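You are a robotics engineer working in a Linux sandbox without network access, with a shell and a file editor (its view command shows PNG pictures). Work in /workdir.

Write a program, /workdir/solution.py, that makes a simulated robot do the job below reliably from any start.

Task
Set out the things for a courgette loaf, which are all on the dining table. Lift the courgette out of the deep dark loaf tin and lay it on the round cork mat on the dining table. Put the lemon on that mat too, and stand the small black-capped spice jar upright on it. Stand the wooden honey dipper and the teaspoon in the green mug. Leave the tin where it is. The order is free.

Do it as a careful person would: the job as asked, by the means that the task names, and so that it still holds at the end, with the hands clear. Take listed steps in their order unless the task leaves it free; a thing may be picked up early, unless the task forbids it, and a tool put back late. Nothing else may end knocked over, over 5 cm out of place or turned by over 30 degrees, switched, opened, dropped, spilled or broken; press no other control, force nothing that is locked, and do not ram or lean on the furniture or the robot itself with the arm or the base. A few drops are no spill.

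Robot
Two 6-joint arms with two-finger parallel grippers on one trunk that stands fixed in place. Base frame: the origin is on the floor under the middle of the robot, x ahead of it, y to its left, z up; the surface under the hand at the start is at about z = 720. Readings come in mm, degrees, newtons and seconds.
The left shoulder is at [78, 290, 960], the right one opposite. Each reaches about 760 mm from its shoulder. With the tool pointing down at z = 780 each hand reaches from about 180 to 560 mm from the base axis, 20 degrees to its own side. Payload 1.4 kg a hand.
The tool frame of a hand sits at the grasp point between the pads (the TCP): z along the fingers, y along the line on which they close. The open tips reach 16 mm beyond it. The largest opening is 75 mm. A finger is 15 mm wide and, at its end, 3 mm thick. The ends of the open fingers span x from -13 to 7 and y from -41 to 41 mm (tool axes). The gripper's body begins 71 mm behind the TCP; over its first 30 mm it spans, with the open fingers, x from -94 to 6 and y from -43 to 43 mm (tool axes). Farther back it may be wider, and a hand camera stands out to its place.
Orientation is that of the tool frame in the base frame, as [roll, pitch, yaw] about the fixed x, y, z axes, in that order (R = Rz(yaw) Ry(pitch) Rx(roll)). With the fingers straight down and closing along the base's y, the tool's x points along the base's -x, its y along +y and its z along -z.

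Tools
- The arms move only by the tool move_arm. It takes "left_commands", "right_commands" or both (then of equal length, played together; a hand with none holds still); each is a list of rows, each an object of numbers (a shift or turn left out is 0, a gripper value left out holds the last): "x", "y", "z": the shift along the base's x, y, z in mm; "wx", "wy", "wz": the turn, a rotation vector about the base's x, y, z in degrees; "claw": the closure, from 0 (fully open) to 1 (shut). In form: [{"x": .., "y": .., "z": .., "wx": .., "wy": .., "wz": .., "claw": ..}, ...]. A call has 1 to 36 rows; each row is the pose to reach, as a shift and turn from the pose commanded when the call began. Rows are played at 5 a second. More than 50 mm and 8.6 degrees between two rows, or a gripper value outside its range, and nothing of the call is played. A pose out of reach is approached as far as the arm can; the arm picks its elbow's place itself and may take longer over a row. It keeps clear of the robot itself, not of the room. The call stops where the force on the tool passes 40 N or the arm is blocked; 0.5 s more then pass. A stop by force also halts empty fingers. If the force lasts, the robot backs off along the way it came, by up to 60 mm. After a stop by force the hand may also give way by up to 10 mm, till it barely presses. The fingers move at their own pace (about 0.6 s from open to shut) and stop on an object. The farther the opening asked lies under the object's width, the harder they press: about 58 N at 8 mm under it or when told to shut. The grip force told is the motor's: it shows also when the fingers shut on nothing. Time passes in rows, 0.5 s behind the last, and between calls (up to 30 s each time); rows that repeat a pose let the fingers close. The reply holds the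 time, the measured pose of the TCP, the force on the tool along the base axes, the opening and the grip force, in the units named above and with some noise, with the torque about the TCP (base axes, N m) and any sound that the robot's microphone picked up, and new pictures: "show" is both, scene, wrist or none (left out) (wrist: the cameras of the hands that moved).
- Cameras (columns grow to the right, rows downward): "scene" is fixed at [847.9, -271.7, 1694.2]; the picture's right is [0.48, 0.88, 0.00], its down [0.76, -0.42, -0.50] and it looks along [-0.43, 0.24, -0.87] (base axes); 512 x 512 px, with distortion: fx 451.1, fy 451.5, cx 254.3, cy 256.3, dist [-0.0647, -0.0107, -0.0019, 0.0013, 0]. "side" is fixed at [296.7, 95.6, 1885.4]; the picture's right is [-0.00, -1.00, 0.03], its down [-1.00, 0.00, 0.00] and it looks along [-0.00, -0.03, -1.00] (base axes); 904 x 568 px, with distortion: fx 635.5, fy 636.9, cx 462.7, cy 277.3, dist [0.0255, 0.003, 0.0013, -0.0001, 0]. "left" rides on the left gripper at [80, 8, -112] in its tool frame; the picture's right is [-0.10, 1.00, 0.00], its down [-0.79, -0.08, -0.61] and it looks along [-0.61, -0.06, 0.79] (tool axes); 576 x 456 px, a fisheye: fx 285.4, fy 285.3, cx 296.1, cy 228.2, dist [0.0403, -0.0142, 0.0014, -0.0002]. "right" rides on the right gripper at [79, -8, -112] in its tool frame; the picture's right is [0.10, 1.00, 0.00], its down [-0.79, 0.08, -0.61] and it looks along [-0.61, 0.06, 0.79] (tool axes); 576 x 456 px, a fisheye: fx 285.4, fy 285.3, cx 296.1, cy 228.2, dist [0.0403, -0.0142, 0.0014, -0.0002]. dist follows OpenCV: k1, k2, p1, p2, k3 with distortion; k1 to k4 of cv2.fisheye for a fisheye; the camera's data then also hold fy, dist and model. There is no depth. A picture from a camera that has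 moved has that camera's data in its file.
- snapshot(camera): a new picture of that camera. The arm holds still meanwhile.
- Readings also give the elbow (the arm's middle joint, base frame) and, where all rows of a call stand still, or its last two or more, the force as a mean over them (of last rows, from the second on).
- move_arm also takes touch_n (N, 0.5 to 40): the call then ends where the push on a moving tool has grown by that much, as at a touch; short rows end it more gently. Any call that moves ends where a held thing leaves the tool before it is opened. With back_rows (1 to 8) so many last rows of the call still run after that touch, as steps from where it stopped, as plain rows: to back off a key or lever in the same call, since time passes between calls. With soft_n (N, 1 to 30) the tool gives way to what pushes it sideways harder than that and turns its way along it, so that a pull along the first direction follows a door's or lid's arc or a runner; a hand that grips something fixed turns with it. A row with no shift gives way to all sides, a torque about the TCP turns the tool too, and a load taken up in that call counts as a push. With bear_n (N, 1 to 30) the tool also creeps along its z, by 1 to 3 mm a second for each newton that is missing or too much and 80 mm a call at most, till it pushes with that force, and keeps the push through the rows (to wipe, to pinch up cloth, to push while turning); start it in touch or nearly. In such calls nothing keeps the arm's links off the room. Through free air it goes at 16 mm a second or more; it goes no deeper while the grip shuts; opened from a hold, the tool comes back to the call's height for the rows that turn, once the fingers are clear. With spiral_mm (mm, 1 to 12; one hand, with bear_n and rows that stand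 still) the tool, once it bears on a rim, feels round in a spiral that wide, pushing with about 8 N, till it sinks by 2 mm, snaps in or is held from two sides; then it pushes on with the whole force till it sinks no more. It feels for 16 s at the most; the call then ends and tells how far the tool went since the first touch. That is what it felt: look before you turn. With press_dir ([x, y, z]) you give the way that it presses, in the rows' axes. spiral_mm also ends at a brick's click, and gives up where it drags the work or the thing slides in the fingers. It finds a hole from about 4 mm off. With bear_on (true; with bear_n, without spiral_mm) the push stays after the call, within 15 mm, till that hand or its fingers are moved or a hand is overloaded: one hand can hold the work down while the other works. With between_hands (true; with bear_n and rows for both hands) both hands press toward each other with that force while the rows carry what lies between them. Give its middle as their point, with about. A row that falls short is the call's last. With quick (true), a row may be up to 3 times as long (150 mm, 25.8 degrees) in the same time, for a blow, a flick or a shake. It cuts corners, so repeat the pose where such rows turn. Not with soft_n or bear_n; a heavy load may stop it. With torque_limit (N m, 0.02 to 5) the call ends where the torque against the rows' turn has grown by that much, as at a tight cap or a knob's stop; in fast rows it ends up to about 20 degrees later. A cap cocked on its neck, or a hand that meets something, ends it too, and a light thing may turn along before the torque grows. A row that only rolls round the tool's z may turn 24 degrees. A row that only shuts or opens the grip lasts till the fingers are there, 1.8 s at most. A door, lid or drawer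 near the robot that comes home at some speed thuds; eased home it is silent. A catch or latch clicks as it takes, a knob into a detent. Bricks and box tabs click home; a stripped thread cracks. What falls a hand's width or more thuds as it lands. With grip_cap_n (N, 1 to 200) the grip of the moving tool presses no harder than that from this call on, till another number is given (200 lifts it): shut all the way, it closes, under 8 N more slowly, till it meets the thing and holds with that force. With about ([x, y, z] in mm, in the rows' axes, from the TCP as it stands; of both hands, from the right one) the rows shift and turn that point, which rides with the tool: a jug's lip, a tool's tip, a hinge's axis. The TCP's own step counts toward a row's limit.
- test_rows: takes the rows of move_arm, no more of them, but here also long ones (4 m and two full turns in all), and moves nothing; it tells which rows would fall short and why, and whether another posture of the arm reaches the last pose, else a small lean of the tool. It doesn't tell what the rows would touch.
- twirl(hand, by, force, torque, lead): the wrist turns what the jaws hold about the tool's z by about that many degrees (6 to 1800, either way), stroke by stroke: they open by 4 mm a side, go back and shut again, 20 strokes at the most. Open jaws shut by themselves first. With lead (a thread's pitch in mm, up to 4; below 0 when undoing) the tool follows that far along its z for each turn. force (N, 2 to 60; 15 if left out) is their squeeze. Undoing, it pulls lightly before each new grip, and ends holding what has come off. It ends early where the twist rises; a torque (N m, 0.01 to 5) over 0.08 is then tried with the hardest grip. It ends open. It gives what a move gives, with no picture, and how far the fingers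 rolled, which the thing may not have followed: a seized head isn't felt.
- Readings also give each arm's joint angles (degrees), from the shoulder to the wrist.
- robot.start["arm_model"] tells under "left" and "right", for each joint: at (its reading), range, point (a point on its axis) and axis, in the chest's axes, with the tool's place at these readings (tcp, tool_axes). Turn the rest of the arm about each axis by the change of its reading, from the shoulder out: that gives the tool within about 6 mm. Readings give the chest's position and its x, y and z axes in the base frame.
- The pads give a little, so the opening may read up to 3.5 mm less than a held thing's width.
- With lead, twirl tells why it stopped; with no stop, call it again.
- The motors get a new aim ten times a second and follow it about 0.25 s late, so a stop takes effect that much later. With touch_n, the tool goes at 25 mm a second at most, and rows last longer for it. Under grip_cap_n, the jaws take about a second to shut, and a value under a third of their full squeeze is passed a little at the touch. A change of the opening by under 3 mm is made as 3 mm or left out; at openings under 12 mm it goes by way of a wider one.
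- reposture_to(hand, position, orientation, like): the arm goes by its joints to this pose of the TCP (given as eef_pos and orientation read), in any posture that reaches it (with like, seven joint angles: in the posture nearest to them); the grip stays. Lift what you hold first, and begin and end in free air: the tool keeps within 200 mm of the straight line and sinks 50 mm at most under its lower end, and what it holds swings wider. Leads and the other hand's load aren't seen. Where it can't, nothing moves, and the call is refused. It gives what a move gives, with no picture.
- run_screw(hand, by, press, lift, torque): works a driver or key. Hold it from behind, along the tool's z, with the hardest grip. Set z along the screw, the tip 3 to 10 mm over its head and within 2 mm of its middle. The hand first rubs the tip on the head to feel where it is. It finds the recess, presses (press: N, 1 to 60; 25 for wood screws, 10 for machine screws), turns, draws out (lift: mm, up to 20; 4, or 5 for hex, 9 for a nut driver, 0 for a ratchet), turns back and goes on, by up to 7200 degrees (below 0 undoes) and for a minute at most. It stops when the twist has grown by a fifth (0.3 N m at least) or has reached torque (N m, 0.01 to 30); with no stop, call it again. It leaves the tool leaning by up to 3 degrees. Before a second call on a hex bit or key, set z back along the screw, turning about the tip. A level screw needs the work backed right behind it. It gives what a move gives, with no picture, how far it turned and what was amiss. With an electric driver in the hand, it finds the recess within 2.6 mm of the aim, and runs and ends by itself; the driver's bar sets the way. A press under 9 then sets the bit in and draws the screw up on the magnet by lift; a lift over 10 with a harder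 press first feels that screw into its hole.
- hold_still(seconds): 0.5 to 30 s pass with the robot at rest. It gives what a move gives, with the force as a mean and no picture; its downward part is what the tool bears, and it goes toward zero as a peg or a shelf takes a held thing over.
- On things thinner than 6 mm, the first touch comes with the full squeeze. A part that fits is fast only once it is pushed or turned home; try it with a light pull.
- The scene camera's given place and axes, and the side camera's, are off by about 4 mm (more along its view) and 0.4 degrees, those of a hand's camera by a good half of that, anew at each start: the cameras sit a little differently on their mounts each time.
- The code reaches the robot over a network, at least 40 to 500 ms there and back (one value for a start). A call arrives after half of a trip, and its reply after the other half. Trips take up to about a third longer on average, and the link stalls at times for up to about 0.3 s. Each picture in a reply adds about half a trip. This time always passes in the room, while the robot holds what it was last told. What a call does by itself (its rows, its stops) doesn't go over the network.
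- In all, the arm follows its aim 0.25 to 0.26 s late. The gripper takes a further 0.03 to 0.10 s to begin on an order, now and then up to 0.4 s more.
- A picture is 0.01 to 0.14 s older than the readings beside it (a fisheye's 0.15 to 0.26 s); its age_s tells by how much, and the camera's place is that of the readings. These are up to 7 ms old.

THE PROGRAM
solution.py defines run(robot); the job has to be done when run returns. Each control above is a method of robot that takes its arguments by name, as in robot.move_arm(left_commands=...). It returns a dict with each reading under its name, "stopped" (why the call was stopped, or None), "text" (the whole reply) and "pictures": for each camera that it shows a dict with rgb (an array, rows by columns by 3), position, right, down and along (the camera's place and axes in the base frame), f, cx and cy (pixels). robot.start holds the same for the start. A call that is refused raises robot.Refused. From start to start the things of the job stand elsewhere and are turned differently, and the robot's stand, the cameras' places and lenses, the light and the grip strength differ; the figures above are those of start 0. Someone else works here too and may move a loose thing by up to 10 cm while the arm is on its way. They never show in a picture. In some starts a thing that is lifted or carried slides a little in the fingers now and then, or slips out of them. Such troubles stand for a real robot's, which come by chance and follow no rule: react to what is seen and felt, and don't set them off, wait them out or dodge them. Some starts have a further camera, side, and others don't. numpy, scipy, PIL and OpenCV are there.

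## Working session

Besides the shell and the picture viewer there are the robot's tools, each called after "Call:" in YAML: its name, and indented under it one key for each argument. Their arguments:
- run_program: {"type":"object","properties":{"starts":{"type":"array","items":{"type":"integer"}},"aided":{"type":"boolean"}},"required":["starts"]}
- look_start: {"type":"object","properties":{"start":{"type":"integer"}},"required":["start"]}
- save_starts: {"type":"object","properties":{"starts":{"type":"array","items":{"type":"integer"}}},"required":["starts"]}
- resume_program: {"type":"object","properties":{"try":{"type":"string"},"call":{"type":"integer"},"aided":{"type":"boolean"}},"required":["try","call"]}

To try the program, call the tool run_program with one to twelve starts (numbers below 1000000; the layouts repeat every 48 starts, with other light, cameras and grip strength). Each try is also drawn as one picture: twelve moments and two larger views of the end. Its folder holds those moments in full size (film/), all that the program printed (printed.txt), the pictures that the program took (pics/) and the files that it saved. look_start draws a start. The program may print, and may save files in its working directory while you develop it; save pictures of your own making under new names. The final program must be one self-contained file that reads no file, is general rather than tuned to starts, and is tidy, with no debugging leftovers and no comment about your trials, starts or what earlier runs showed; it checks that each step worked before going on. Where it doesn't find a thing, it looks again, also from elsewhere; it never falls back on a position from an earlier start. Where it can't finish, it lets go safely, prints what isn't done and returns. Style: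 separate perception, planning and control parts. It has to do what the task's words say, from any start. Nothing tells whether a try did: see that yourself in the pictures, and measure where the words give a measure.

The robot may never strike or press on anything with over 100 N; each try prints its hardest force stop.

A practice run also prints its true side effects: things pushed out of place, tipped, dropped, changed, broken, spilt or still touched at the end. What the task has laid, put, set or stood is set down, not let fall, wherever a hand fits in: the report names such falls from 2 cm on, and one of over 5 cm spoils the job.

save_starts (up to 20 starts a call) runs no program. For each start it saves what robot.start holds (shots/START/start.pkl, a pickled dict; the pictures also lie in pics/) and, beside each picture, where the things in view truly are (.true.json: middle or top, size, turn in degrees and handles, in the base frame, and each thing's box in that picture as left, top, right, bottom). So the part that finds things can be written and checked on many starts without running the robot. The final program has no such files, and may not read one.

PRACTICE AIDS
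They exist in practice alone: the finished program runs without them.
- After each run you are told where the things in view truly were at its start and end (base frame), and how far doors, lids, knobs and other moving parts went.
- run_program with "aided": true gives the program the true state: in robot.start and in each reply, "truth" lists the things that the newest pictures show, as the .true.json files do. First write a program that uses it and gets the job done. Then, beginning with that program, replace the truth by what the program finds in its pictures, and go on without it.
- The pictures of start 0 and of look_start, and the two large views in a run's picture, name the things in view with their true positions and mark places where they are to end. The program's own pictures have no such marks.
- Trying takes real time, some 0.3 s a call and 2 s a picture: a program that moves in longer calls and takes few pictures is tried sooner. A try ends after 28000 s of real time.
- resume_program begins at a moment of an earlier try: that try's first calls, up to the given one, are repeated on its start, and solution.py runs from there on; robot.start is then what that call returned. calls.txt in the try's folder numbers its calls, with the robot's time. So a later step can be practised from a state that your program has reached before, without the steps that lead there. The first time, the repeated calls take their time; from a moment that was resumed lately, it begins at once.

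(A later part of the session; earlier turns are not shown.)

```bash
cd /workdir/dev; sed -n 271,522p parts/p1c_things.py
```

```text
        pinched = load.centre - load.axis * ((load.centre - PINCH) @ load.axis)
        turns = turn(Y, pivot) @ turn(unit(np.cross(load.axis, Y)), swing)
        frames = Pose(pinched + apply(turns, load.centre + np.outer(slide, load.axis) - pinched), turns @ load.frame().R)
        doubt = np.log1p((pivot / 6) ** 2) + (swing / 6) ** 2 + 1.5 * np.log1p((slide / 5) ** 2)
        head, handle = ((tool * frames).place(np.outer(np.arange(*along), X)) for along in ((38, 63, 6), (-68, 30, 7)))
        if self._at(self.known, head[doubt.argmin()]).mean() < 0.6:
            return load
        seen = (self._at(self._contrast(tool.p, 6), head).mean(-1)
                + 0.7 * self._at(self._contrast(tool.p, 2), handle).mean(-1))
        return Thing.at(load.name, frames[(seen - 0.03 * doubt).argmax()])

    def in_mug(self, name, mug):
        """A utensil as it has come to lean in the mug, or None if nothing new shows there."""
        camera = self.view.camera
        mouth = np.vstack([circle(mug.centre, radius, MUG_RIM, 12)[0] for radius in (8, 18, 28)])
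        things = [leaning(name, mug, -25 * heading(towards + aside), towards)
                  for towards, aside in zip(*grid(np.arange(0, 360, 6), np.arange(-50, 51, 25)))]
        handles = np.array([thing.centre + np.outer(np.arange(-68, 20, 4), thing.axis) for thing in things])
        at_rim = camera.on_plane(camera.project(handles), MUG_RIM)
        weights = np.where(handles[..., 2] > MUG_RIM, 1, 0.5 * (length((at_rim - mug.centre)[..., :2]) < MUG_INNER_RADIUS))
        slant = length(np.cross([thing.axis for thing in things], unit(mug.centre - camera.pose.p)))
        lines = slant ** 0.7 * dot(weights, self._at(cv2.dilate(self._contrast(mug.centre, 2), disc(2)), handles))
        if self._at(self.known, mouth).mean() < 0.8 or self._at(self.change, mouth).mean() + 0.04 * lines.max() < 0.07:
            return None
        return things[lines.argmax()]


def guesses(name, views, known, table):
    """Poses at rest in which the thing's shape fits the views best, as seen from above."""
    cell, reach = 2.5, 56
    x, y = np.meshgrid(*[np.arange(middle - table[2], min(middle + table[2], 1000), cell) for middle in table[:2]])
    found = []
    for rest in {"jar": (standing, lying), "mug": (standing,), "orange": (standing,)}.get(name, (lying,)):
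        model = rest(name, (0, 0), 0.0)
        points = np.stack([x, y, np.full_like(x, model.centre[2] + 36 * (name == "jar") * model.axis[2])], -1)
        seen, likely = np.zeros((2,) + x.shape, np.float32)
        for view, mask in zip(views, known):
            pixels = view.camera.project(points).astype(np.float32)
            steepness = unit(view.camera.pose.p - points)[..., 2]
            weight = (sample(mask, pixels) > 0.99) * ramp(steepness, 0.25, 0.6) * np.minimum(view.sharpness(points), 1)
            colours = cv2.remap(log_colours(view.camera.rgb, 0.8), pixels, None, cv2.INTER_LINEAR,
                                borderMode=cv2.BORDER_REPLICATE)
            seen += weight
            likely += weight * evidence(name, colours - view.white, weight > 0, 1 / cell)
        for direction in np.arange(0.0, 1 if model.upright else 180 if name in ("tin", "lemon") else 360, 15):
            parts = paint(rest(name, (0, 0), direction), lambda p: p[:, :2] / cell + reach, (2 * reach + 1,) * 2)
            inside = (parts > 0) & (parts != PLAIN)
            if (likely > 0.3 * seen).sum() < 0.15 * inside.sum():
                break
            around = grown(inside, 4) & ~grown(parts > 0, 1)
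            response = 0
            for sign, region in ((1, inside), (-1, around)):
                sums = [cv2.filter2D(image, -1, region / region.sum(), borderType=cv2.BORDER_CONSTANT)
                        for image in (likely, seen)]
                response = response + sign * sums[0] / (sums[1] + 0.15)
            for _ in range(3):
                row, column = np.unravel_index(response.argmax(), response.shape)
                found.append((response[row, column], rest(name, (x[row, column], y[row, column]), direction)))
                cv2.circle(response, (int(column), int(row)), 20, 0.0, -1)
    kept, least = [], max([0.12] + [0.5 * response for response, _ in found])
    for response, thing in sorted(found, key=lambda guess: -guess[0]):
        alike = [other for other in kept if length(other.centre - thing.centre) < 18 + 0.15 * thing.size
                 and angle_between(other.across, thing.across) < 40]
        if response > least and not alike:
            kept.append(thing)
    return kept[:12]


class Scene:
    """Where the things are. Those that weren't found where they should be are
    doubted; those that haven't been seen since they were let go are unseen."""

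    def __init__(self, calibration):
        self.calibration = calibration
        self.things = {}
        self.covariances = {}
        self.doubted = set(WEIGHTS)
        self.unseen = set()
        self.held = None
        self.looks = 0
        self.whites = {}
        self.backdrop = Backdrop()

    def edge_room(self, xy):
        return self.calibration.edge_room(xy)

    def in_tin(self, thing):
        tin = self.things.get("tin")
        return (tin is not None and thing.name != "tin"
                and (np.abs((thing.centre - tin.centre) @ tin.frame().R)[:2] < TIN_RIM[:2] - 10).all())

    def in_mug(self, thing):
        return thing.name in UTENSILS and thing.axis[2] < -0.5 and thing.lowest() < MUG_RIM - 20

    def support(self, thing):
        if self.in_tin(thing):
            return TIN_BOTTOM
        return MAT_Z if length((thing.centre - self.things["mat"].centre)[:2]) < MAT_RADIUS else TABLE_Z

    def settled(self, thing):
        return thing if thing.name == "tin" else thing.resting(self.support(thing))

    def is_sure(self, name):
        return name not in self.doubted | self.unseen | {self.held}

    def is_done(self, name):
        if not self.is_sure(name):
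            return False
        thing = self.things[name]
        if name in UTENSILS:
            return self.in_mug(thing)
        inside = MAT_RADIUS - length(thing.ends()[:, :2] - self.things["mat"].centre[:2]).max()
        return inside > 10 and (name != "jar" or thing.upright)

    def take(self, name):
        self.held = name
        self.backdrop.forget(self.things.pop(name))
        self.doubted |= self.unseen
        self.unseen.clear()

    def release(self, thing):
        """Notes where a thing that has left the hand should come to rest."""
        if self.in_mug(thing) and length((thing.head - self.things["mug"].centre)[:2]) < MUG_INNER_RADIUS + 4:
            towards = azimuth(-thing.axis)
            thing = leaning(thing.name, self.things["mug"], -25 * heading(towards), towards)
            self.doubted.add(thing.name)
        else:
            rest = standing if thing.axis[2] > 0.85 and thing.name == "jar" else lying
            thing = self.settled(rest(thing.name, thing.centre, azimuth(thing.axis)))
        self.things[thing.name], self.covariances[thing.name] = thing, 12.0 ** 2 * np.eye(3)
        self.unseen.add(thing.name)
        self.held = None

    def update(self, views, load=None):
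        """Follows the things in new views, and searches these for things that aren't where they were."""
        self.looks += 1
        self.things["mat"] = standing("mat", self.calibration.part("mat"))
        for view in views:
            covered = sum(view.parts(thing) for thing in [*self.things.values(), load] if thing and thing.name != "mat")
            marble = view.marble & (covered == 0)
            if marble.sum() > 6000 or view.name not in self.whites:
                self.whites[view.name] = bare_marble(view.camera.rgb, marble)[1]
            view.white = self.whites[view.name]
        for name in WEIGHTS:
            if name != self.held and not (name in UTENSILS and self.is_done(name)):
                self._update(name, views, load)
        for view in views:
            if view.name == "scene":
                self._watch_mug(view, load)

    def _watch_mug(self, view, load):
        """Looks in the mug for a utensil that has left the hand there and isn't seen on the table."""
        mug = self.things.get("mug")
        awaited = [name for name in UTENSILS
                   if name in self.unseen and length((self.things[name].centre - mug.centre)[:2]) < 120]
        self.backdrop.update(view, mug if awaited else load)
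        for name in awaited:
            thing = name in self.doubted and self.is_sure("mug") and self.backdrop.in_mug(name, mug)
            if thing:
                self._note(thing, self.covariances[name])

    def _update(self, name, views, load):
        starts = HANDLE_TURNS if name == "mug" else NO_CHANGE
        match = None if name in self.doubted else self._match(self.things[name], views, load, starts=starts)
        if match and match.quality > STILL_THERE and match.shares.max() > 0.4:
            if match.quality > FOUND:
                self._accept(match)
            return
        if match and match.shares.max() > 0.65:
            self.doubted.add(name)
        if name in self.doubted or name == "mug":
            self._search(name, views, load)

    def _search(self, name, views, load):
        known = [self._known(view, name, load) for view in views]
        things = [self.settled(thing) for thing in guesses(name, views, known, self.calibration.part("table"))]
        if name in self.things and not self.in_mug(self.things[name]):
            things.append(self.things[name])
        matches = [self._match(thing, views, load, starts=SWERVES, steps=(5.0,))
                   for thing in things if self._has_room(thing, 25)]
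        best = max((match for match in matches if match and self._has_room(match.thing, 8)),
                   key=lambda match: match.merit, default=None)
        starts = HANDLE_TURNS if name == "mug" else SCATTER
        best = best and self._match(self.settled(best.thing), views, load, starts=starts)
        if best and best.quality > FOUND and best.shares.max() > 0.6:
            self.covariances.pop(name, None)
            self._accept(best)

    def _has_room(self, thing, tolerance):
        """Whether a thing could be there: on the table, and not inside another."""
        if thing.name == "tin":
            return True
        along, radii = thing.balls()
        centres = thing.centre + np.outer(along, thing.axis)
        others = [other for name, other in self.things.items() if name not in (thing.name, "mat", *self.doubted)]
        gaps = [(other.distance(centres) - radii).min() for other in others]
        return min(gaps + [self.edge_room(thing.centre[:2]) - 25]) > -tolerance

    def _known(self, view, name, load, thing=None):
        """The pixels that tell about a thing: those where nothing else stands before it or looks like it."""
        known = view.free if thing and name in ("courgette", "lemon", "orange", "jar") else view.table
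        if name in ("jar", "spoon", "tin"):
            known = known & ~view.mat_rim
        for other in [*self.things.values(), load]:
            if not other or other.name in (name, "mat") or other.name in self.doubted:
                continue
            nearer = thing and view.sharpness(other.centre) > view.sharpness(thing.centre)
            holds = thing and other.name == "tin" and self.in_tin(thing)
            if other is load or nearer and name != "tin" or holds or name in ("spoon", "jar") and (
                    not thing or name == "spoon" or other.name == "tin"):
                parts = view.parts(other)
                margin = (7 if other is load else 3) * view.sharpness(other.centre)
                known = known & ~grown((parts > 0) & ((parts != HOLLOW) | (not holds)), int(min(margin, 12)) + 1)
        return known

    def _match(self, thing, views, load, **options):
        """The best match near a pose, or None if no view shows enough of the thing."""
        near = 1.6 * thing.size if thing.name == "tin" else 0
        views = [view for view in views if length(thing.centre - view.camera.pose.p) > near
                 and (view.parts(thing) > 0)[view.free].sum() > 20]
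        sights = [Sight(view, thing, self._known(view, thing.name, load, thing)) for view in views]
        sights = sorted([s for s in sights if s.share(thing) > 0.25], key=lambda s: -s.weight * s.share(thing))[:4]
        return fit(sights, thing, **options) if sights else None

    def _accept(self, match):
        """Blends a match with what was known. A slanting view tells little about the distance."""
        thing, name = match.thing, match.thing.name
        information = 1e-3 * np.eye(3)
        for sight, share in zip(match.sights, match.shares):
            ray = thing.centre - sight.camera.pose.p
            aside, steepness = unit(np.cross(Z, ray + 1e-6 * X)), unit(ray)[2]
            ahead = np.cross(aside, Z)
            weights = np.outer(aside, aside) + steepness ** 4 * np.outer(ahead, ahead) + steepness ** 2 * np.outer(Z, Z)
            information += weights * share ** 3 / (1.5 ** 2 + (0.003 * length(ray)) ** 2)
        before, covariance = self.things.get(name), np.linalg.inv(information)
        if name in self.covariances:
            swing = (azimuth(thing.across) - azimuth(before.across) + 180) % 360 - 180
            change = np.append((thing.centre - before.centre)[:2], np.radians(swing) * thing.size / 1.5)
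            own_axes = np.array([np.cross(before.across, Z), before.across, Z])
            prior = self.covariances[name] + 1.5 ** 2 * np.eye(3)
            if change @ np.linalg.solve(prior + covariance, change) < 4 ** 2:
                gain = prior @ np.linalg.inv(prior + covariance)
                thing, covariance = slid(before, own_axes @ gain @ change), prior - gain @ prior
        if name == "mug" and before:
            for other in filter(self.in_mug, list(self.things.values())):
                self.things[other.name] = replace(other, centre=other.centre + thing.centre - before.centre)
        self._note(self.settled(thing), covariance)

    def _note(self, thing, covariance):
        self.things[thing.name], self.covariances[thing.name] = thing, covariance
        self.doubted.discard(thing.name)
        self.unseen.discard(thing.name)
```

```bash
cd /workdir/dev; cat parts/p2_planning.py
```

```text
# ----------------------------------------------------------------------------
# Planning
# ----------------------------------------------------------------------------

LEAST_CLEARANCE = 2.5
HOVER = 65.0
# How high a thing is carried, and how far it may slide down in the fingers unnoticed.
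LIFT, SLIDE = 45.0, 18.0
PAD_POINT = {"courgette": (-4, 0, 4), "lemon": (-7, 0, -2), "jar": (-8, 0, -4), "dipper": PINCH, "spoon": PINCH}
MAT_SPOTS = {"courgette": (0, -70), "lemon": (-70, 55), "jar": (55, 65)}
CAMERA_PLACE = np.array([79.0, 0.0, -111.5])
CLEAR_SIGHT = 22.0

# For each way of taking a thing, the least, the best and the greatest of: the
# place along the thing, the fingers' lean along it, their swing round it, their
# skew about the vertical, and their opening.
GRASP_RANGES = {
    "courgette": [(-30, -12, 5), (-45, 0, 45), (-25, 0, 25), (-6, 0, 6), (54, 68, 75)],
    "lemon": [(-5, 0, 5), (-60, 0, 60), (-50, 0, 50), (-42, 0, 42), (66, 75, 75)],
    "standing jar": [(-2, 0, 6), (-92, -65, -15), (-180, 0, 180), (0, 0, 0), (60, 75, 75)],
    "jar": [(-14, -8, -2), (-50, 0, 50), (-45, 0, 45), (-15, 0, 15), (58, 70, 75)],
    "dipper": [(-50, -32, 12), (-45, 0, 50), (-30, 0, 30), (-65, 0, 65), (24, 40, 62)],
    "spoon": [(-42, -28, 20), (-45, 0, 50), (-30, 0, 30), (-65, 0, 65), (20, 36, 62)],
}
# Behind this place the spoon's handle lies too flat on the table to be pinched.
SPOON_ARCH = -36.0


class Choices:
    """A record whose fields are single values or equally long arrays."""

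    def __getitem__(self, index):
        return type(self)(*(value[index] for value in vars(self).values()))

    def __len__(self):
        return len(self.cost)


@dataclass
class Grasp(Choices):
    """The tool's pose, its pose in the thing's frame once the fingers have shut,
    their opening before, the way up from there, and a cost."""
    tool: Pose
    hold: Pose
    opening: np.ndarray
    lift: np.ndarray
    cost: np.ndarray

    def backed(self, distance):
        return self.tool.shifted(-distance * self.tool.R[..., 2])


@dataclass
class Spot(Choices):
    """The frame in which a thing is to end, the way back from there, and a cost."""
    frame: Pose
    entry: np.ndarray
    cost: np.ndarray


def crowding(clearance, wanted=14.0):
    return np.where(clearance < LEAST_CLEARANCE, np.inf, 6 * (np.maximum(wanted - clearance, 0) / wanted) ** 2)


def beam_distance(points):
    return box_distance(np.abs(points - BEAM_CENTRE) - BEAM_HALF) - 2


def release_opening(name):
    return {"courgette": 66.0, "lemon": FULL_OPENING, "jar": 66.0}.get(name, 26.0)


def held_opening(name):
    return 2 * float(np.interp(-20, *OUTLINES[name].T))


class Planner:
    """Chooses grasps, places, viewpoints and paths for one arm among the known things."""

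    def __init__(self, linkage, joint_error, scene, other_arm=()):
        self.linkage = linkage
        self.joints = linkage.joints
        self.body = body_balls(linkage.side)
        self.joint_error = joint_error
        self.scene = scene
        self.other_arm = other_arm
        self.random = np.random.default_rng(scene.looks)

    def joint_room(self, q):
        motors = q - self.joint_error
        return np.nan_to_num(np.minimum(motors - JOINT_LOW, JOINT_HIGH - motors), nan=-30.0)

    def strain(self, q):
        """A cost that grows near the joints' limits and is infinite beyond them."""
        room = self.joint_room(q)
        cost = 3 * (np.maximum(1 - room / [10, 10, 22, 10, 20, 10], 0) ** 2).sum(-1)
        return np.where(room.min(-1) < 0, np.inf, cost)

    def _gap(self, centres, radii, skip=(), floor=True):
        """The least distance of balls from the robot, the things and the table."""
        gap = np.minimum(beam_distance(centres), length(centres[..., :2] - self.linkage.base.p[:2]) - 55)
        for part in self.other_arm:
            gap = np.minimum(gap, part.distance(centres))
        for name, thing in self.scene.things.items():
            if name not in skip and (floor or name != "mat"):
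                near = (length(centres - thing.centre) < thing.size + radii + 50) & (
                    centres[..., 2] < thing.highest() + radii + 50)
                gap[near] = np.minimum(gap[near], thing.distance(centres[near]))
        if floor:
            gap = np.minimum(gap, centres[..., 2] - (TABLE_Z if self.scene.things else MUG_RIM))
        return np.minimum((gap - radii).min(-1), 50)

    def hand_gap(self, q, opening, around=None, held=None):
        """The arm's clearance. The fingers' ends may be at a thing that they are around,
        and then also at the table. The robot itself shuns its beam by its readings."""
        q = np.nan_to_num(q)
        fingers, radii = finger_balls(opening)
        centres = self.linkage.tool(q).place(fingers)
        ends = radii < 4
        body, body_radii = self.linkage.balls(q)
        nominal = NOMINAL[self.linkage.side].tool(q - self.joint_error)
        return np.min([(beam_distance(nominal.place(fingers)) - radii).min(-1),
                       (beam_distance(nominal.place(self.body[:, :3])) - self.body[:, 3]).min(-1),
                       self._gap(body, body_radii, (held,)),
                       self._gap(centres[..., ~ends, :], radii[~ends], (held,)),
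                       self._gap(centres[..., ends, :], radii[ends], (held, around), floor=around is None)], 0)

    def load_gap(self, thing, frames, skip=(), floor=True):
        along, radii = thing.balls()
        return self._gap(frames.place(np.outer(along, X)), radii, (thing.name, *skip), floor)

    # Grasps

    def _settled(self, thing, tool, opening):
        """Moves tools along their fingers so that these touch the table for a thin
        thing and stay above it for a thick one. Also tells how far they went on."""
        centres, radii = finger_balls(opening)
        support = self.scene.support(thing)
        height = (tool.place(centres)[..., 2] - radii).min(-1) - support
        thin = thing.name in UTENSILS and thing.lowest() < support + 6 and abs(thing.axis[2]) < 0.2
        drop = height if thin else np.minimum(height - 5, 0)
        return tool.shifted(tool.R[..., 2] * (drop / np.maximum(-tool.R[..., 2, 2], 0.3))[..., None]), drop

    def _grasps_from(self, thing, samples, flips):
        """The grasps that the samples describe, and by how much each misses being possible."""
        along, lean, swing, skew, opening = samples.T
        pivot = thing.centre + along[:, None] * thing.axis
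        twist = Pose(pivot - apply(turn(Z, skew), pivot), turn(Z, skew))
        frames = twist * thing.frame()
        axes = frames.R @ turn(X, swing) @ turn(Y, -lean) @ np.diag([1.0, -1, -1]) @ turn(Z, 180 * flips)
        tool, drop = self._settled(thing, Pose(pivot - apply(axes, PAD_POINT[thing.name]), axes), opening)
        grasps = Grasp(tool, frames.inverse() * tool, opening, np.zeros_like(pivot), np.zeros(len(pivot)))
        ways = np.array([self.joints(grasps.backed(back)) for back in (0, 20, 42, HOVER)])
        room = self.joint_room(ways).min((0, 2))
        fingers, radii = finger_balls(opening)
        play = (thing.distance(tool.place(fingers)) - radii).min(-1)
        tips = tool.place(np.stack([np.outer(opening, side * Y / 2) + 16 * Z for side in (-1, 1)], 1))
        reach = 4 - (tips[..., 2].max(-1) - pivot[:, 2]) if thing.name in UTENSILS else 12 + drop
        if thing.name == "spoon":
            reach = np.minimum(reach, 0.6 * ((tips.mean(1) - thing.centre) @ thing.axis - SPOON_ARCH))
        gap = np.full(len(pivot), -20.0)
        near = np.flatnonzero((room > -6) & (reach > -6) & (play > -2))
        gap[near] = self.hand_gap(ways[:, near], opening[near], around=thing.name).min(0)
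        if not thing.upright:
            gap = np.minimum(gap, self.load_gap(thing, frames, floor=False) + 8 + 60 / (1 + np.abs(skew)))
        grasps.cost = (self.strain(ways).max(0) + crowding(gap) + crowding(play, 12.0) + np.where(reach < 0, np.inf, 0)
                       + (np.minimum(drop, 0) / 7) ** 2)
        if thing.name in UTENSILS:
            head_hidden = grasps.hold.R[:, 0, 0] < 0
            grasps.cost += 2 * np.exp(-np.abs(reach) / 2) + 1.5 * head_hidden
        return grasps, np.min([gap - LEAST_CLEARANCE, play - LEAST_CLEARANCE, reach, room], 0)

    def grasps(self, thing):
        """Grasps from random samples; where few are possible, the samples close in on these."""
        low, best, high = np.array(GRASP_RANGES["standing jar" if thing.upright else thing.name], float).T
        spread = np.maximum(high - low, 1e-6) * [0.25, 0.3, 0.16, 0.08, 0.25]
        if thing.upright:
            spread[2] = 2000
        plain = np.clip(best + self.random.normal(size=(2000, 5)) * spread * [1, 1, 1, 0.3, 1], low, high)
        samples = np.vstack([plain, self.random.uniform(low, high, (3000, 5))])
        flips = self.random.integers(0, 2, len(samples))
        for shrink in (0.1, 0.06, 0.04, 0.03, None):
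            grasps, margin = self._grasps_from(thing, samples, flips)
            grasps.cost = grasps.cost + 0.5 * dot((samples - best) / spread, (samples - best) / spread) * 0.5
            if (margin > 4).sum() > 60 or shrink is None:
                break
            parents = np.argsort(0.02 * np.abs(samples[:, 3]) - np.minimum(margin, 8))[:100].repeat(12)
            jitter = shrink * (high - low) * self.random.normal(size=(len(parents), 5))
            jitter[::12] = 0
            samples, flips = np.clip(samples[parents] + jitter, low, high), flips[parents]
        order = np.argsort(grasps.cost)[:500]
        return self._with_lifts(thing, grasps[order[np.isfinite(grasps.cost[order])]])

    def _with_lifts(self, thing, grasps):
        """Adds to each grasp the best way to lift the thing clear."""
        if not len(grasps):
            return grasps
        in_tin = self.scene.in_tin(thing)
        height = TABLE_Z + 84 + SLIDE - thing.lowest() if in_tin else LIFT
        back = -grasps.tool.R[..., 2] / np.maximum(-grasps.tool.R[..., 2, 2], 0.6)[..., None]
        lifts = height * np.array([np.broadcast_to(way, back.shape) for way in (Z, back, Z + 0.7 * X)])
        lifts = lifts[:1] if in_tin else lifts
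        costs = np.zeros(lifts.shape[:2])
        for part in (0.5, 1.0):
            tools = grasps.tool.shifted(part * lifts)
            q = self.joints(tools)
            gap = self.hand_gap(q, held_opening(thing.name), thing.name, thing.name)
            if not in_tin:
                gap = np.minimum(gap, self.load_gap(thing, tools * grasps.hold.inverse(), floor=False) + 6)
            costs = np.maximum(costs, self.strain(q) + crowding(gap))
        costs = 0.5 * costs + 0.3 * np.arange(len(lifts))[:, None]
        grasps = replace(grasps, lift=lifts[costs.argmin(0), np.arange(len(grasps))], cost=grasps.cost + costs.min(0))
        return grasps[np.isfinite(grasps.cost)]

    def regrasp(self, grasp, old, new):
        """The same grasp on a thing that has proved to lie a little elsewhere, or None."""
        change = (azimuth(new.axis) - azimuth(old.axis) + 180) % 360 - 180
        for swing in [0.0] if old.upright else [change] + [0.0] * int(abs(change) < 8):
            pivot = (grasp.tool.p - old.centre) @ old.axis
            tool = Pose(new.centre + pivot * new.axis, turn(Z, swing)) * grasp.tool.shifted(
                -old.centre - pivot * old.axis)
            moved = replace(grasp, tool=self._settled(new, tool, grasp.opening)[0])
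            q = np.array([self.joints(moved.backed(back)) for back in (0, 20, 42)])
            if self.joint_room(q).min() > -1 and self.hand_gap(q, grasp.opening, around=new.name).min() > 0.5:
                return moved
        return None

    # Places

    def _spots_on(self, thing, xy, z, cost):
        """Frames of a thing at rest at level places, in every direction."""
        index, direction = grid(np.arange(len(xy)), np.arange(0, 360, 15))
        index = index.astype(int)
        rest = (standing if thing.name == "jar" else lying)(thing.name, (0, 0), 0.0, z)
        frames = Pose(np.column_stack([xy[index], np.full(len(index), rest.centre[2])]),
                      turn(Z, direction) @ rest.frame().R)
        cost = cost[index] + crowding(self.load_gap(thing, frames, floor=False) - 8, 40.0)
        return Spot(frames, np.tile(LIFT * Z, (len(index), 1)), cost)

    def spots_on_mat(self, thing):
        middle = self.scene.things["mat"].centre[:2]
        offsets = np.column_stack(grid(np.arange(-120, 121, 24), np.arange(-120, 121, 24)))
        offsets = offsets[length(offsets) < 125]
        spots = self._spots_on(thing, middle + offsets, MAT_Z, (length(offsets - MAT_SPOTS[thing.name]) / 60) ** 2)
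        along, radii = thing.balls()
        inside = MAT_RADIUS - (length(spots.frame.place(np.outer(along, X))[..., :2] - middle) + radii).max(-1)
        spots.cost = spots.cost + crowding(inside - 18, 25.0)
        return spots[np.isfinite(spots.cost)]

    def spots_on_table(self, thing):
        """Free places on the bare table, where a thing can be laid to be taken anew with ease."""
        xy = np.column_stack(grid(np.arange(270, 720, 30), np.arange(-420, 540, 30)))
        reach = length(xy - self.linkage.base.p[:2])
        usable = (self.scene.edge_room(xy) > 55) & (reach < 620)
        spots = self._spots_on(thing, xy[usable], TABLE_Z, ((reach[usable] - 380) / 90) ** 2)
        ends = spots.frame.place(np.outer(thing.outline[[0, -1], 0], X))[..., :2]
        off_mat = (length(ends - self.scene.things["mat"].centre[:2]) - MAT_RADIUS).min(-1)
        spots.cost = spots.cost + crowding(np.minimum(self.scene.edge_room(ends).min(-1) - 25, off_mat - 15), 25.0)
        return spots[np.isfinite(spots.cost)]

    def spots_in_mug(self, thing):
        """Frames of a utensil that stands head down in the mug, leaning a little."""
        mug = self.scene.things["mug"]
        lean, towards, aside, spin, above = grid([3, 10, 17, 22], np.arange(0, 360, 30), [-11, 0, 11],
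                                                 np.arange(0, 360, 15), [1, 11])
        axes = turn(Z, towards) @ turn(Y, 90 + lean) @ turn(X, spin)
        middle = np.array([*mug.centre[:2], MUG_FLOOR + 45]) + aside[:, None] * heading(towards + 90)
        tips = middle + axes[..., 0] * ((45 - above) / np.cos(np.radians(lean)))[:, None]
        frames = Pose(tips - thing.outline[-1, 0] * axes[..., 0], axes)
        entry = np.array([*mug.centre[:2], MUG_RIM + 12 + SLIDE]) - tips
        along, radii = thing.balls()
        wall = other = np.full(len(lean), np.inf)
        for part in np.linspace(0, 1, 6):
            way = frames.shifted(part * entry)
            wall = np.minimum(wall, (mug.distance(way.place(np.outer(along, X))) - radii).min(-1))
            other = np.minimum(other, self.load_gap(thing, way, ("mug",), floor=False))
        cost = 0.6 * crowding(wall, 20.0) + (np.maximum(6 - other, 0) / 12) ** 2 + 0.3 * (lean < 5) + above / 12
        return Spot(frames, entry, cost)[np.isfinite(cost)]

    def goal_spots(self, thing):
        return self.spots_in_mug(thing) if thing.name in UTENSILS else self.spots_on_mat(thing)

    def _place_costs(self, hold, spots, start):
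        """Costs, as far as the joints tell, of bringing holds to spots. A utensil
        had best lean away from the hand, and so from the next one."""
        tool = spots.frame * hold
        q = self.joints(tool)
        cost = spots.cost + np.maximum(self.strain(q), self.strain(self.joints(tool.shifted(spots.entry))))
        leaning = dot(spots.frame.R[:, :2, 0], unit(tool.R[:, :2, 2])) * (spots.frame.R[:, 2, 0] < -0.7)
        return cost + 3 * leaning + np.nan_to_num(length((q - start) / [150, 150, 150, 120, 80, 200]))

    def place_cost(self, name, tool, entry):
        """The cost of the arm's closeness to things on its way in and out."""
        shut, spread = held_opening(name), release_opening(name)
        ways = [(tool, spread), (tool.shifted(0.5 * entry), shut), (tool.shifted(entry), shut),
                (tool.shifted(-30 * tool.R[..., 2]), spread), (tool.shifted(-HOVER * tool.R[..., 2]), spread)]
        costs = []
        for way, opening in ways:
            q = self.joints(way)
            costs.append(crowding(self.hand_gap(q, opening, name, name)) + np.where(np.isinf(self.strain(q)), np.inf, 0))
        return np.max(costs, 0)

    def _cheapest(self, name, holds, spots, costs):
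        """Checks pairs of a hold and a spot for clearance, from the cheapest on."""
        order = np.argsort(costs)
        order = order[np.isfinite(costs[order])][:4000]
        best, lowest = None, np.inf
        for first in range(0, len(order), 250):
            batch = order[first:first + 250]
            if costs[batch[0]] >= lowest - 0.3:
                break
            total = costs[batch] + self.place_cost(name, spots.frame[batch] * holds[batch], spots.entry[batch])
            if total.min() < lowest:
                best, lowest = batch[total.argmin()], total.min()
        return best, lowest

    def pick_and_place(self, thing, grasps, spots):
        """The best grasp and spot, and their cost; None and infinity if there are none."""
        if not len(grasps) or not len(spots):
            return None, None, np.inf
        count = len(grasps) * len(spots)
        picked, placed = np.divmod(self.random.choice(count, min(count, 90000), replace=False), len(spots))
        holds, spots = grasps.hold[picked], spots[placed]
        costs = grasps.cost[picked] + self._place_costs(holds, spots, self.joints(grasps.tool)[picked])
        best, cost = self._cheapest(thing.name, holds, spots, costs)
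        return (None, None, np.inf) if best is None else (grasps[picked[best]], spots[best], cost)

    def place(self, load, q, spots):
        """The best spot for a thing in the hand (given in the tool's frame), or None."""
        if not len(spots):
            return None
        holds = load.frame().inverse()[None][np.zeros(len(spots), int)]
        best, _ = self._cheapest(load.name, holds, spots, self._place_costs(holds, spots, q))
        return None if best is None else spots[best]

    # Ways and viewpoints

    def path(self, start, goal, opening, load=None):
        """Joint angles along a free curve that stays low and short, or None."""
        ends = self.linkage.tool(np.array([start, goal]))
        shifts = np.column_stack(grid([0, 90], [0], [0, 45, 90, 150, 230]))
        handles = [self.joints(ends[k].shifted(shifts)) for k in (0, 1)]
        first, second = (handle[index.astype(int)] for handle, index in zip(handles, grid(*[range(len(shifts))] * 2)))
        handles = np.stack([first, second], 1)
        handles = handles[np.isfinite(handles).all((1, 2))]
        t = np.linspace(0, 1, 25)
        weights = np.column_stack([(1 - t) ** 3, 3 * t * (1 - t) ** 2, 3 * t * t * (1 - t), t ** 3])
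        best, lowest = None, np.inf
        for spread in (16.0, 9.0, 5.0, None):
            knots = np.concatenate([np.broadcast_to(start, (len(handles), 1, 6)), handles,
                                    np.broadcast_to(goal, (len(handles), 1, 6))], 1)
            curves = weights @ knots
            danger, cost = self._path_costs(curves, opening, load)
            cost = cost + 20 * danger
            if np.where(danger > 0, np.inf, cost).min() < lowest:
                index = np.where(danger > 0, np.inf, cost).argmin()
                best, lowest = curves[index], cost[index]
            if lowest < 6 or spread is None:
                break
            handles = handles[np.argsort(cost)[:10]].repeat(15, 0)
            handles = handles + spread * self.random.normal(size=handles.shape)
        return best

    def _path_costs(self, curves, opening, load):
        """How far each curve is from being safe, and its cost. Near its ends a curve
        may be as close to things as these are."""
        tools = self.linkage.tool(curves)
        gap = self.hand_gap(curves, opening)
        cost = length(np.diff(tools.p, axis=1)).sum(1) / 400 + length(np.diff(curves, axis=1)).sum(1) / 300
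        if load is not None:
            frames = tools * load.frame()
            gap = np.min([gap, self.load_gap(load, frames), self.load_gap(load, frames.shifted(-SLIDE * Z))], 0)
            cost += (frames.p[..., 2].max(1) - frames.p[:, [0, -1], 2].max(1)) / 50
            cost += np.maximum(50 - self.scene.edge_room(frames.p[..., :2]), 0).mean(1) / 10
        from_ends = [length(tools.p - tools.p[:, [k]]) + 2 * length(curves - curves[:, [k]]) for k in (0, -1)]
        wanted, least = (np.minimum(most, np.minimum(gap[:, [0]] + slope * from_ends[0], gap[:, [-1]] + slope * from_ends[1]))
                         for most, slope in ((32, 0.3), (12, 0.03)))
        room = self.joint_room(curves).min(-1)
        danger = np.maximum(least - 2 - gap, np.minimum(room[:, [0, -1]].min(1, keepdims=True), 0) - 0.1 - room)
        return np.maximum(danger, 0).max(1), cost + 10 * (np.maximum(wanted - gap, 0) / 25).max(1) ** 2

    def way_out(self, q, opening, around):
        """The pose to which the hand can draw back most safely."""
        tool = self.linkage.tool(q)
        ways = unit(np.outer([1, 1, 0.4, 0], -tool.R[:, 2]) + np.outer([0, 0.4, 1, 1], Z))
        ways = np.vstack([HOVER * ways, 0.5 * HOVER * ways])
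        q = self.joints(tool.shifted(np.array([0.3, 0.6, 1.0])[:, None, None] * ways))
        gaps = np.minimum(self.hand_gap(q, opening, around, around), 8).sum(0)
        return tool.shifted(ways[(gaps + np.minimum(self.joint_room(q).min((0, 2)), 0) - 0.3 * np.arange(8)).argmax()])

    def viewpoint(self, start, target, distance, slopes=(0, 15, 30, 45), preferred=None, avoid=()):
        """Joint angles from which the hand's camera sees the target clear of the fingers, or None.
        A line of sight is preferred along the given one, and unlike those to avoid."""
        bearing, slope, roll, far = grid(np.arange(0, 360, 20), slopes, np.arange(0, 360, 30), [0.85, 1.0, 1.3])
        axes = turn(Z, bearing) @ turn(Y, 180 - slope) @ turn(Z, roll)
        sight = axes[..., 2]
        eyes = target - (far * distance)[:, None] * sight
        axes = axes @ turn(Y, CLEAR_SIGHT)
        q = self.joints(Pose(eyes - axes @ CAMERA_PLACE, axes))
        cost = (self.strain(q) + np.nan_to_num(length((q - start) / 120)) + 4 * np.abs(far - 1)
                + (slope - slopes[0]) / 40 + np.where(behind_beam(eyes, target), np.inf, 0))
        if preferred is not None:
            cost += 4 * (1 - np.abs(sight @ preferred))
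        for other in avoid:
            cost += 4 * np.maximum(1 - angle_between(sight, other) / 35, 0)
        order = np.argsort(cost)[:300]
        order = order[np.isfinite(cost[order])]
        line = target - np.linspace(60, distance, 12)[:, None] * sight[order, None]
        blocked = self._gap(line, np.zeros(12), UTENSILS, floor=False) < 12
        cost = cost[order] + crowding(self.hand_gap(q[order], FULL_OPENING) - 15, 25.0) + 5 * blocked
        return q[order[cost.argmin()]] if np.isfinite(cost).any() else None
```

```bash
cd /workdir/dev; cat parts/p3_control.py parts/p4_job.py
```

```text
# ----------------------------------------------------------------------------
# Control
# ----------------------------------------------------------------------------

MOST_ROWS = 36
# Paces: the most that the tool shifts, that it turns and that a joint turns in one row.
FREE_PACE, LOADED_PACE, NEAR_PACE = (42.0, 7.5, 12.0), (30.0, 6.5, 9.0), (11.0, 3.5, 2.0)
FRICTION = np.array([0.26, 0.065, 0.1, 0.25, 0.35, 0.32])
FRICTION_PER_NM = np.array([0.0, 0.07, 0.08, 0.17, 0.15, 0.0])
ON_THE_TABLE = {"bear_n": 3, "press_dir": [0, 0, -1]}


class Setback(Exception):
    """A step did not work as planned."""


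class Arm:
    """Drives one arm and its gripper. Poses and joint angles are the true ones,
    as far as the calibration knows them."""

    def __init__(self, robot, side, calibration):
        self.robot = robot
        self.side = side
        self.calibration = calibration
        self.reply = robot.start
        self.lag = np.zeros(6)
        self.load = None
        self.slipped = False

    @property
    def reading(self):
        axes = Rotation.from_euler("xyz", self.reply[f"{self.side}_orientation"], degrees=True).as_matrix()
        return Pose(np.array(self.reply[f"{self.side}_eef_pos"], float), axes)

    @property
    def motors(self):
        angles, mirror = self.reply[f"{self.side}_joint angles"], -SIDE[self.side]
        coarse = np.array([mirror * angles[0], angles[1], angles[3], angles[4],
                           mirror * (angles[5] - 90), mirror * angles[6]])
        fine = NOMINAL[self.side].joints(self.reading)
        return fine if (np.abs(fine - coarse) < 1).all() else coarse

    @property
    def joint_error(self):
        return self.calibration.joint_error(self.side, self.motors)

    @property
    def joints(self):
        return self.motors + self.joint_error

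    @property
    def linkage(self):
        return self.calibration.linkage(self.side)

    @property
    def tool(self):
        return self.linkage.tool(self.joints)

    @property
    def opening(self):
        return self.reply[f"{self.side}_gripper_width"]

    def _call(self, rows, **options):
        try:
            self.reply = self.robot.move_arm(**{f"{self.side}_commands": rows}, **options)
        except self.robot.Refused as refusal:
            raise Setback(f"a move was refused: {refusal}") from refusal
        if self.reply["stopped"]:
            self.slipped |= "left the tool" in self.reply["stopped"]
            raise Setback(f"a move was stopped: {self.reply['stopped']}")

    def _friction(self, motors):
        """The angles by which the joints trail their commands."""
        return FRICTION + FRICTION_PER_NM * np.abs(NOMINAL[self.side].torques(motors, 0.0))

    def _play(self, commands, opening=None, pressing=False):
        """Plays joint commands. In free air the lag behind them can only be friction's."""
        claw = {} if opening is None else {"claw": float(np.clip(1 - opening / FULL_OPENING, 0, 1))}
        while len(commands):
            origin, poses = NOMINAL[self.side].tool(self.motors + self.lag), NOMINAL[self.side].tool(commands)
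            steps = np.hstack([poses.p - origin.p, rotation_vector(poses.R @ origin.R.T)])[:MOST_ROWS]
            count = np.append(length(steps[:, 3:]) < 160, False).argmin()
            self.lag = np.zeros(6)
            self._call([dict(zip(("x", "y", "z", "wx", "wy", "wz"), step.tolist()), **claw) for step in steps[:count]])
            most = np.inf if pressing else self._friction(self.motors) + 0.3
            self.lag, commands = np.clip(commands[count - 1] - self.motors, -most, most), commands[count:]
            if length(self.reading.p - poses.p[count - 1]) > 60:
                raise Setback("the arm fell short of its aim")

    def follow(self, path, pace=None, opening=None, pressing=False):
        """Follows joint angles, with a soft start and stop. Each joint's command leads by its friction."""
        pace = pace or (FREE_PACE if self.load is None else LOADED_PACE)
        path = np.array([q - self.calibration.joint_error(self.side, q - self.joint_error) for q in path])
        path[0], lags = self.motors, [self.lag]
        for before, after in zip(path, path[1:]):
            band = self._friction(after)
            lags.append(np.clip(lags[-1] + 3 * (after - before), np.minimum(-band, lags[-1]), np.maximum(band, lags[-1])))
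        path = path + lags
        poses = NOMINAL[self.side].tool(path)
        steps = [length(np.diff(poses.p, axis=0)), length(rotation_vector(poses.R[1:] @ transposed(poses.R[:-1]))),
                 np.abs(np.diff(path, axis=0)).max(1)]
        progress = np.append(0, np.cumsum((np.transpose(steps) / pace).max(1) + 1e-6))
        rows = np.arange(int(np.ceil(progress[-1])) + 2)
        speeds = np.minimum(np.minimum(rows, rows[::-1]) + 0.5, 2)
        moments = progress[-1] * np.cumsum(speeds) / speeds.sum()
        self._play(np.column_stack([np.interp(moments, progress, q) for q in path.T]), opening, pressing)

    def straight(self, goal, opening=None, pressing=False):
        path = self.linkage.joints(self.tool.towards(goal, np.linspace(0, 1, 9)))
        path = path[np.isfinite(path).all(1)]
        if len(path) < 7:
            raise Setback("a pose is out of reach")
        self.follow(path, NEAR_PACE, opening, pressing)

    def settle(self, goal, within):
        """Goes straight to a pose and corrects what friction leaves."""
        misses = []
        for attempt in range(6):
            self.straight(goal)
            misses.append(goal.p - self.tool.p)
            if length(misses[-1]) < within + 0.6 * attempt:
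                break
            if attempt > 1 and length(sum(misses[-3:])) > 30:
                raise Setback("something holds the hand back")

    def land(self, goal):
        """Sinks through a pose, step by step, till what the hand holds bears it up."""
        self.straight(goal.shifted(28 * Z))
        for height in np.arange(21, -30, -7):
            before = self.tool.p[2]
            self.straight(goal.shifted(height * Z), pressing=True)
            if self.tool.p[2] > max(goal.p[2] + height + 4, before - 3):
                return self.relax()
        raise Setback("nothing bears it up")

    def relax(self):
        """Takes back what the command lies beyond the arm."""
        self._play(self.motors[None])

    def bear_down(self):
        """Sets the fingertips lightly on the table."""
        self._call([{"z": 0.0}] * 6, **ON_THE_TABLE)

    def grip(self, force, on_the_table=False):
        """Shuts the fingers, which they do slowly under a small force."""
        self.slipped = False
        rows = [{"claw": 1.0}] * (14 if force < 8 else 8)
        self._call(rows, grip_cap_n=force, **(ON_THE_TABLE if on_the_table else {}))

    def open(self, opening):
        self._call([{"claw": 1 - opening / FULL_OPENING}] * 2)


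# ----------------------------------------------------------------------------
# The job
# ----------------------------------------------------------------------------

# The things in the order of work, each with the arm that is tried first.
USUAL_SIDE = {"courgette": "right", "lemon": "right", "jar": "right", "spoon": "left", "dipper": "left"}
OTHER_SIDE = {"left": "right", "right": "left"}
GRIP_FORCE = {"courgette": 16, "lemon": 10, "jar": 20, "dipper": 15, "spoon": 7}
HELD_WIDTH = {"courgette": (28, 54), "lemon": (42, 72), "jar": (30, 52), "dipper": (3, 16), "spoon": (0.4, 16)}
# A spoon that has rolled between the fingers is held by its faces, and then firmly.
FLAT_WIDTH, FLAT_FORCE = 4.0, 35
MASS = {"courgette": 0.25, "lemon": 0.11, "jar": 0.1, "dipper": 0.02, "spoon": 0.02}
SURVEY = {"left": [(540, 260), (400, 60), (270, 200)], "right": [(500, -160), (470, 60), (270, -20)]}
OUTSKIRTS = [(380, 330), (650, 120), (350, -260), (650, -200), (560, -420), (230, 100)]
PARKED = np.array([60.0, -5, 95, 80, 0, 0])
ROUNDS, ATTEMPTS = 3, 4


class Job:
    def __init__(self, robot):
        self.robot = robot
        self.calibration = Calibration()
        self.arms = {side: Arm(robot, side, self.calibration) for side in SIDE}
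        self.scene = Scene(self.calibration)
        self.missing = set()

    # Looking

    def view(self, name):
        """A new view of a camera, and whether the camera's place could be checked in it."""
        camera = Camera(self.robot.snapshot(camera=name)["pictures"][name])
        others = [(arm.linkage, arm.joints, arm.opening) for arm in self.arms.values() if arm.side != name]
        if name == "scene":
            hidden = arms_mask(self.calibration.scene_camera(camera), others)
            if self.calibration.map is None:
                self.calibration.take_map(camera, hidden)
            return View(name, self.calibration.scene_camera(camera), hidden, self.calibration), True
        arm = self.arms[name]
        hidden = (hand_mask(self.calibration.mounted(name, camera, arm.motors), arm.opening)
                  | arms_mask(self.calibration.hand_camera(name, camera, arm.motors), others))
        checked = self.calibration.register(name, camera, arm.motors, hidden)
        return View(name, self.calibration.hand_camera(name, camera, arm.motors), hidden, self.calibration), checked

    def look(self, *names):
        views = [self.view(name)[0] for name in names]
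        loads = [arm.load.moved(arm.tool) for arm in self.arms.values() if arm.load]
        self.scene.update(views, *loads)
        return views

    def survey(self):
        """Looks over the table with every camera, which also shows where the hands truly are."""
        self.park_both()
        views = [self.view("scene")]
        for arm in self.arms.values():
            for xy in SURVEY[arm.side]:
                with suppress(Setback):
                    self.visit(arm, np.array([*xy, TABLE_Z]), 340)
                    views.append(self.view(arm.side))
        self.scene.update([view for view, checked in views if checked])

    def find(self, name):
        """Looks for a thing from ever other places, till it is seen. Tells whether it was."""
        thing, lines = self.scene.things.get(name), []
        targets = [thing.centre] * 3 if thing else []
        targets += [np.array([*xy, TABLE_Z]) for xy in SURVEY["left"] + SURVEY["right"] + OUTSKIRTS]
        for count, target in enumerate(targets):
            if self.scene.is_sure(name) or name in self.missing:
                break
            with suppress(Setback):
                if count == 2:
                    self.park_both()
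                    self.look("scene")
                if not self.scene.is_sure(name):
                    arm = self.arms["left" if target[1] > 30 else "right"]
                    self.visit(arm, target, 400 if name == "tin" else 270, avoid=lines[-2:])
                    lines.append(target - self.look(arm.side, "scene")[0].camera.pose.p)
        if not self.scene.is_sure(name):
            self.missing.add(name)
        return self.scene.is_sure(name)

    # Moving

    def planner(self, arm):
        other = self.arms[OTHER_SIDE[arm.side]]
        elbow, wrist, tool = other.linkage.frames(other.joints)
        parts = [Capsule(other.linkage.base.p, elbow, 60), Capsule(elbow, wrist.p, 60),
                 Capsule(wrist.p, tool.p, 60), Capsule(*tool.place(np.array([[-75.0, 0, -90], [80, 0, -120]])), 45)]
        return Planner(arm.linkage, arm.joint_error, self.scene, parts)

    def travel(self, arm, goal, opening=FULL_OPENING):
        opening = arm.opening if arm.load else opening
        path = self.planner(arm).path(arm.joints, goal, max(arm.opening, opening), arm.load)
        if path is None:
            raise Setback("there is no free way")
        arm.follow(path, opening=None if arm.load else opening)

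    def draw_back(self, arm, name=None):
        arm.straight(self.planner(arm).way_out(arm.joints, arm.opening, name))

    def park(self, arm):
        goal = PARKED * [SIDE[arm.side], 1, 1, 1, 1, 1]
        for _ in range(3):
            if length(goal - arm.motors) < 6:
                return
            try:
                self.travel(arm, goal + arm.joint_error)
            except Setback:
                with suppress(Setback):
                    self.draw_back(arm)

    def park_both(self):
        for arm in self.arms.values():
            self.park(arm)

    def visit(self, arm, target, distance, **wishes):
        self.park(self.arms[OTHER_SIDE[arm.side]])
        q = self.planner(arm).viewpoint(arm.joints, target, distance, **wishes)
        if q is None:
            raise Setback("there is no viewpoint")
        self.travel(arm, q)

    # Taking

    def choose(self, name):
        """An arm and a grasp that get the thing to its goal, else such as get it to a better place."""
        thing = self.scene.things[name]
        for spots in (Planner.goal_spots, Planner.spots_on_table):
            for side in (USUAL_SIDE[name], OTHER_SIDE[USUAL_SIDE[name]]):
                self.park(self.arms[OTHER_SIDE[side]])
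                planner = self.planner(self.arms[side])
                grasp, _, _ = planner.pick_and_place(thing, planner.grasps(thing), spots(planner, thing))
                if grasp is not None:
                    return self.arms[side], grasp
        return None, None

    def aim_anew(self, arm, name, grasp):
        """Looks at the thing from where the hand is and adapts the grasp to what is seen."""
        before = self.scene.things[name]
        self.look(arm.side)
        seen = self.scene.things[name]
        if not self.scene.is_sure(name) or length(seen.ends() - before.ends()).max() > 18:
            raise Setback("it isn't where it was")
        grasp = self.planner(arm).regrasp(grasp, before, seen)
        if grasp is None:
            raise Setback("there is no room for the hand")
        return grasp

    def take(self, arm, name, grasp):
        """Picks a thing up. Returns the spot from which it came."""
        self.travel(arm, arm.linkage.joints(grasp.backed(HOVER)), grasp.opening)
        above = 5 * Z * (name in UTENSILS)
        for back in (30, 0):
            grasp = self.aim_anew(arm, name, grasp)
            arm.settle(grasp.backed(back).shifted(above), 2.5)
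        grasp = self.aim_anew(arm, name, grasp)
        if length(grasp.tool.p + above - arm.tool.p) > 4:
            arm.settle(grasp.tool.shifted(above), 2.5)
        if name in UTENSILS:
            arm.bear_down()
        if arm.tool.p[2] > grasp.tool.p[2] + 8:
            raise Setback("the fingers don't get down to it")
        arm.grip(GRIP_FORCE[name], on_the_table=name in UTENSILS)
        if name == "spoon" and arm.opening < FLAT_WIDTH:
            arm.grip(FLAT_FORCE)
        if not HELD_WIDTH[name][0] < arm.opening < HELD_WIDTH[name][1]:
            raise Setback("the fingers didn't get it")
        drift = (grasp.tool.p - arm.tool.p) @ arm.tool.R * [1, 0, 1]
        arm.load = Thing.at(name, grasp.hold.inverse().shifted(drift))
        self.calibration.load[arm.side] = MASS[name]
        self.scene.take(name)
        origin = Spot(arm.tool * arm.load.frame(), grasp.lift, 0.0)
        with suppress(Setback):
            arm.settle(arm.tool.shifted(grasp.lift), 6)
        return origin

    # Putting

    @staticmethod
    def holds(arm):
        return not arm.slipped and arm.opening > HELD_WIDTH["spoon"][0]

    def check_load(self, arm):
        """Makes sure that the thing is still in the hand, and looks round."""
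        if not self.holds(arm):
            raise Setback("it slipped from the fingers")
        self.look(arm.side, "scene")

    def go_above(self, arm, spot):
        self.travel(arm, arm.linkage.joints((spot.frame * arm.load.frame().inverse()).shifted(spot.entry)))

    def lay_down(self, arm, spot):
        self.go_above(arm, spot)
        before = dict(self.scene.things)
        self.check_load(arm)
        if any(length(thing.centre - before.get(name, thing).centre) > 20 for name, thing in self.scene.things.items()):
            raise Setback("something has been moved")
        arm.land(spot.frame * arm.load.frame().inverse())

    def check_mug(self, arm, expected):
        """Makes sure that the mug is near a place, and tells how far it is off."""
        self.check_load(arm)
        shift = self.scene.things["mug"].centre - expected
        if not self.scene.is_sure("mug") or length(shift) > 12:
            raise Setback("the mug isn't where it was")
        return shift

    def stand_in_mug(self, arm, spot):
        planned = self.scene.things["mug"].centre
        self.go_above(arm, spot)
        shift = self.check_mug(arm, planned)
        before, arm.load = arm.load, self.scene.backdrop.in_hand(arm.load, arm.tool)
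        tool = spot.frame.shifted(shift) * before.frame().inverse()
        tool = tool.shifted(tool.R @ (before.head - arm.load.head))
        if angle_between(before.axis, arm.load.axis) > 15 or np.isinf(
                self.planner(arm).place_cost(before.name, tool, spot.entry)):
            raise Setback("it has moved too far in the fingers")
        arm.settle(tool.shifted(spot.entry), 2.5)
        arm.straight(tool.shifted(0.55 * spot.entry))
        self.check_mug(arm, planned + shift)
        arm.straight(tool, pressing=True)
        if arm.load.moved(arm.tool).lowest() > MUG_FLOOR + 38:
            raise Setback("something is in its way in the mug")
        arm.relax()

    def deliver(self, arm, origin):
        """Sets the load down at its goal; failing that on the table, or where it came from."""
        for spots in [Planner.goal_spots] * 3 + [Planner.spots_on_table] * 2 + [None] * 2:
            into_mug = spots is Planner.goal_spots and arm.load.name in UTENSILS
            try:
                self.check_load(arm)
                if into_mug and not self.scene.is_sure("mug"):
                    raise Setback("the mug isn't in sight")
                planner = self.planner(arm)
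                spot = planner.place(arm.load, arm.joints, spots(planner, arm.load)) if spots else origin
                if spot is not None:
                    return (self.stand_in_mug if into_mug else self.lay_down)(arm, spot)
            except Setback:
                if not self.holds(arm):
                    raise
                with suppress(Setback):
                    rise = (MUG_RIM + 12 + SLIDE if into_mug else MAT_Z + LIFT) - arm.load.moved(arm.tool).lowest()
                    arm.straight(arm.tool.shifted(max(rise, 0) * Z))
                if into_mug:
                    self.park(arm)
        load = arm.load.moved(arm.tool)
        arm.land(arm.tool.shifted((self.scene.support(load) - load.lowest()) * Z))

    def let_go(self, arm, name):
        if arm.load:
            self.scene.release(arm.load.moved(arm.tool))
            arm.load, self.calibration.load[arm.side] = None, 0.0
        with suppress(Setback):
            if arm.opening < release_opening(name) - 3:
                arm.open(release_opening(name))
            self.draw_back(arm, name)

    # The whole

    def set_out(self, name):
        """Brings one thing to its goal, and looks whether it is there."""
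        for _ in range(ATTEMPTS):
            for other in WEIGHTS:
                self.find(other)
            needed = [name, "mug"] if name in UTENSILS else [name]
            if self.scene.is_done(name) or not all(map(self.scene.is_sure, needed)):
                return
            arm, grasp = self.choose(name)
            if arm is None:
                return
            try:
                self.deliver(arm, self.take(arm, name, grasp))
                self.let_go(arm, name)
                if name not in UTENSILS:
                    self.look(arm.side, "scene")
            except Setback:
                self.let_go(arm, name)
                self.scene.doubted.add(name)
        self.find(name)

    def run(self):
        self.survey()
        for _ in range(ROUNDS):
            self.missing.clear()
            for name in USUAL_SIDE:
                self.set_out(name)
            self.park_both()
            self.look("scene")
            undone = [name for name in USUAL_SIDE if not self.scene.is_done(name)]
            if not undone:
                return
        print("Not done:", ", ".join(undone))


def run(robot):
    Job(robot).run()
```

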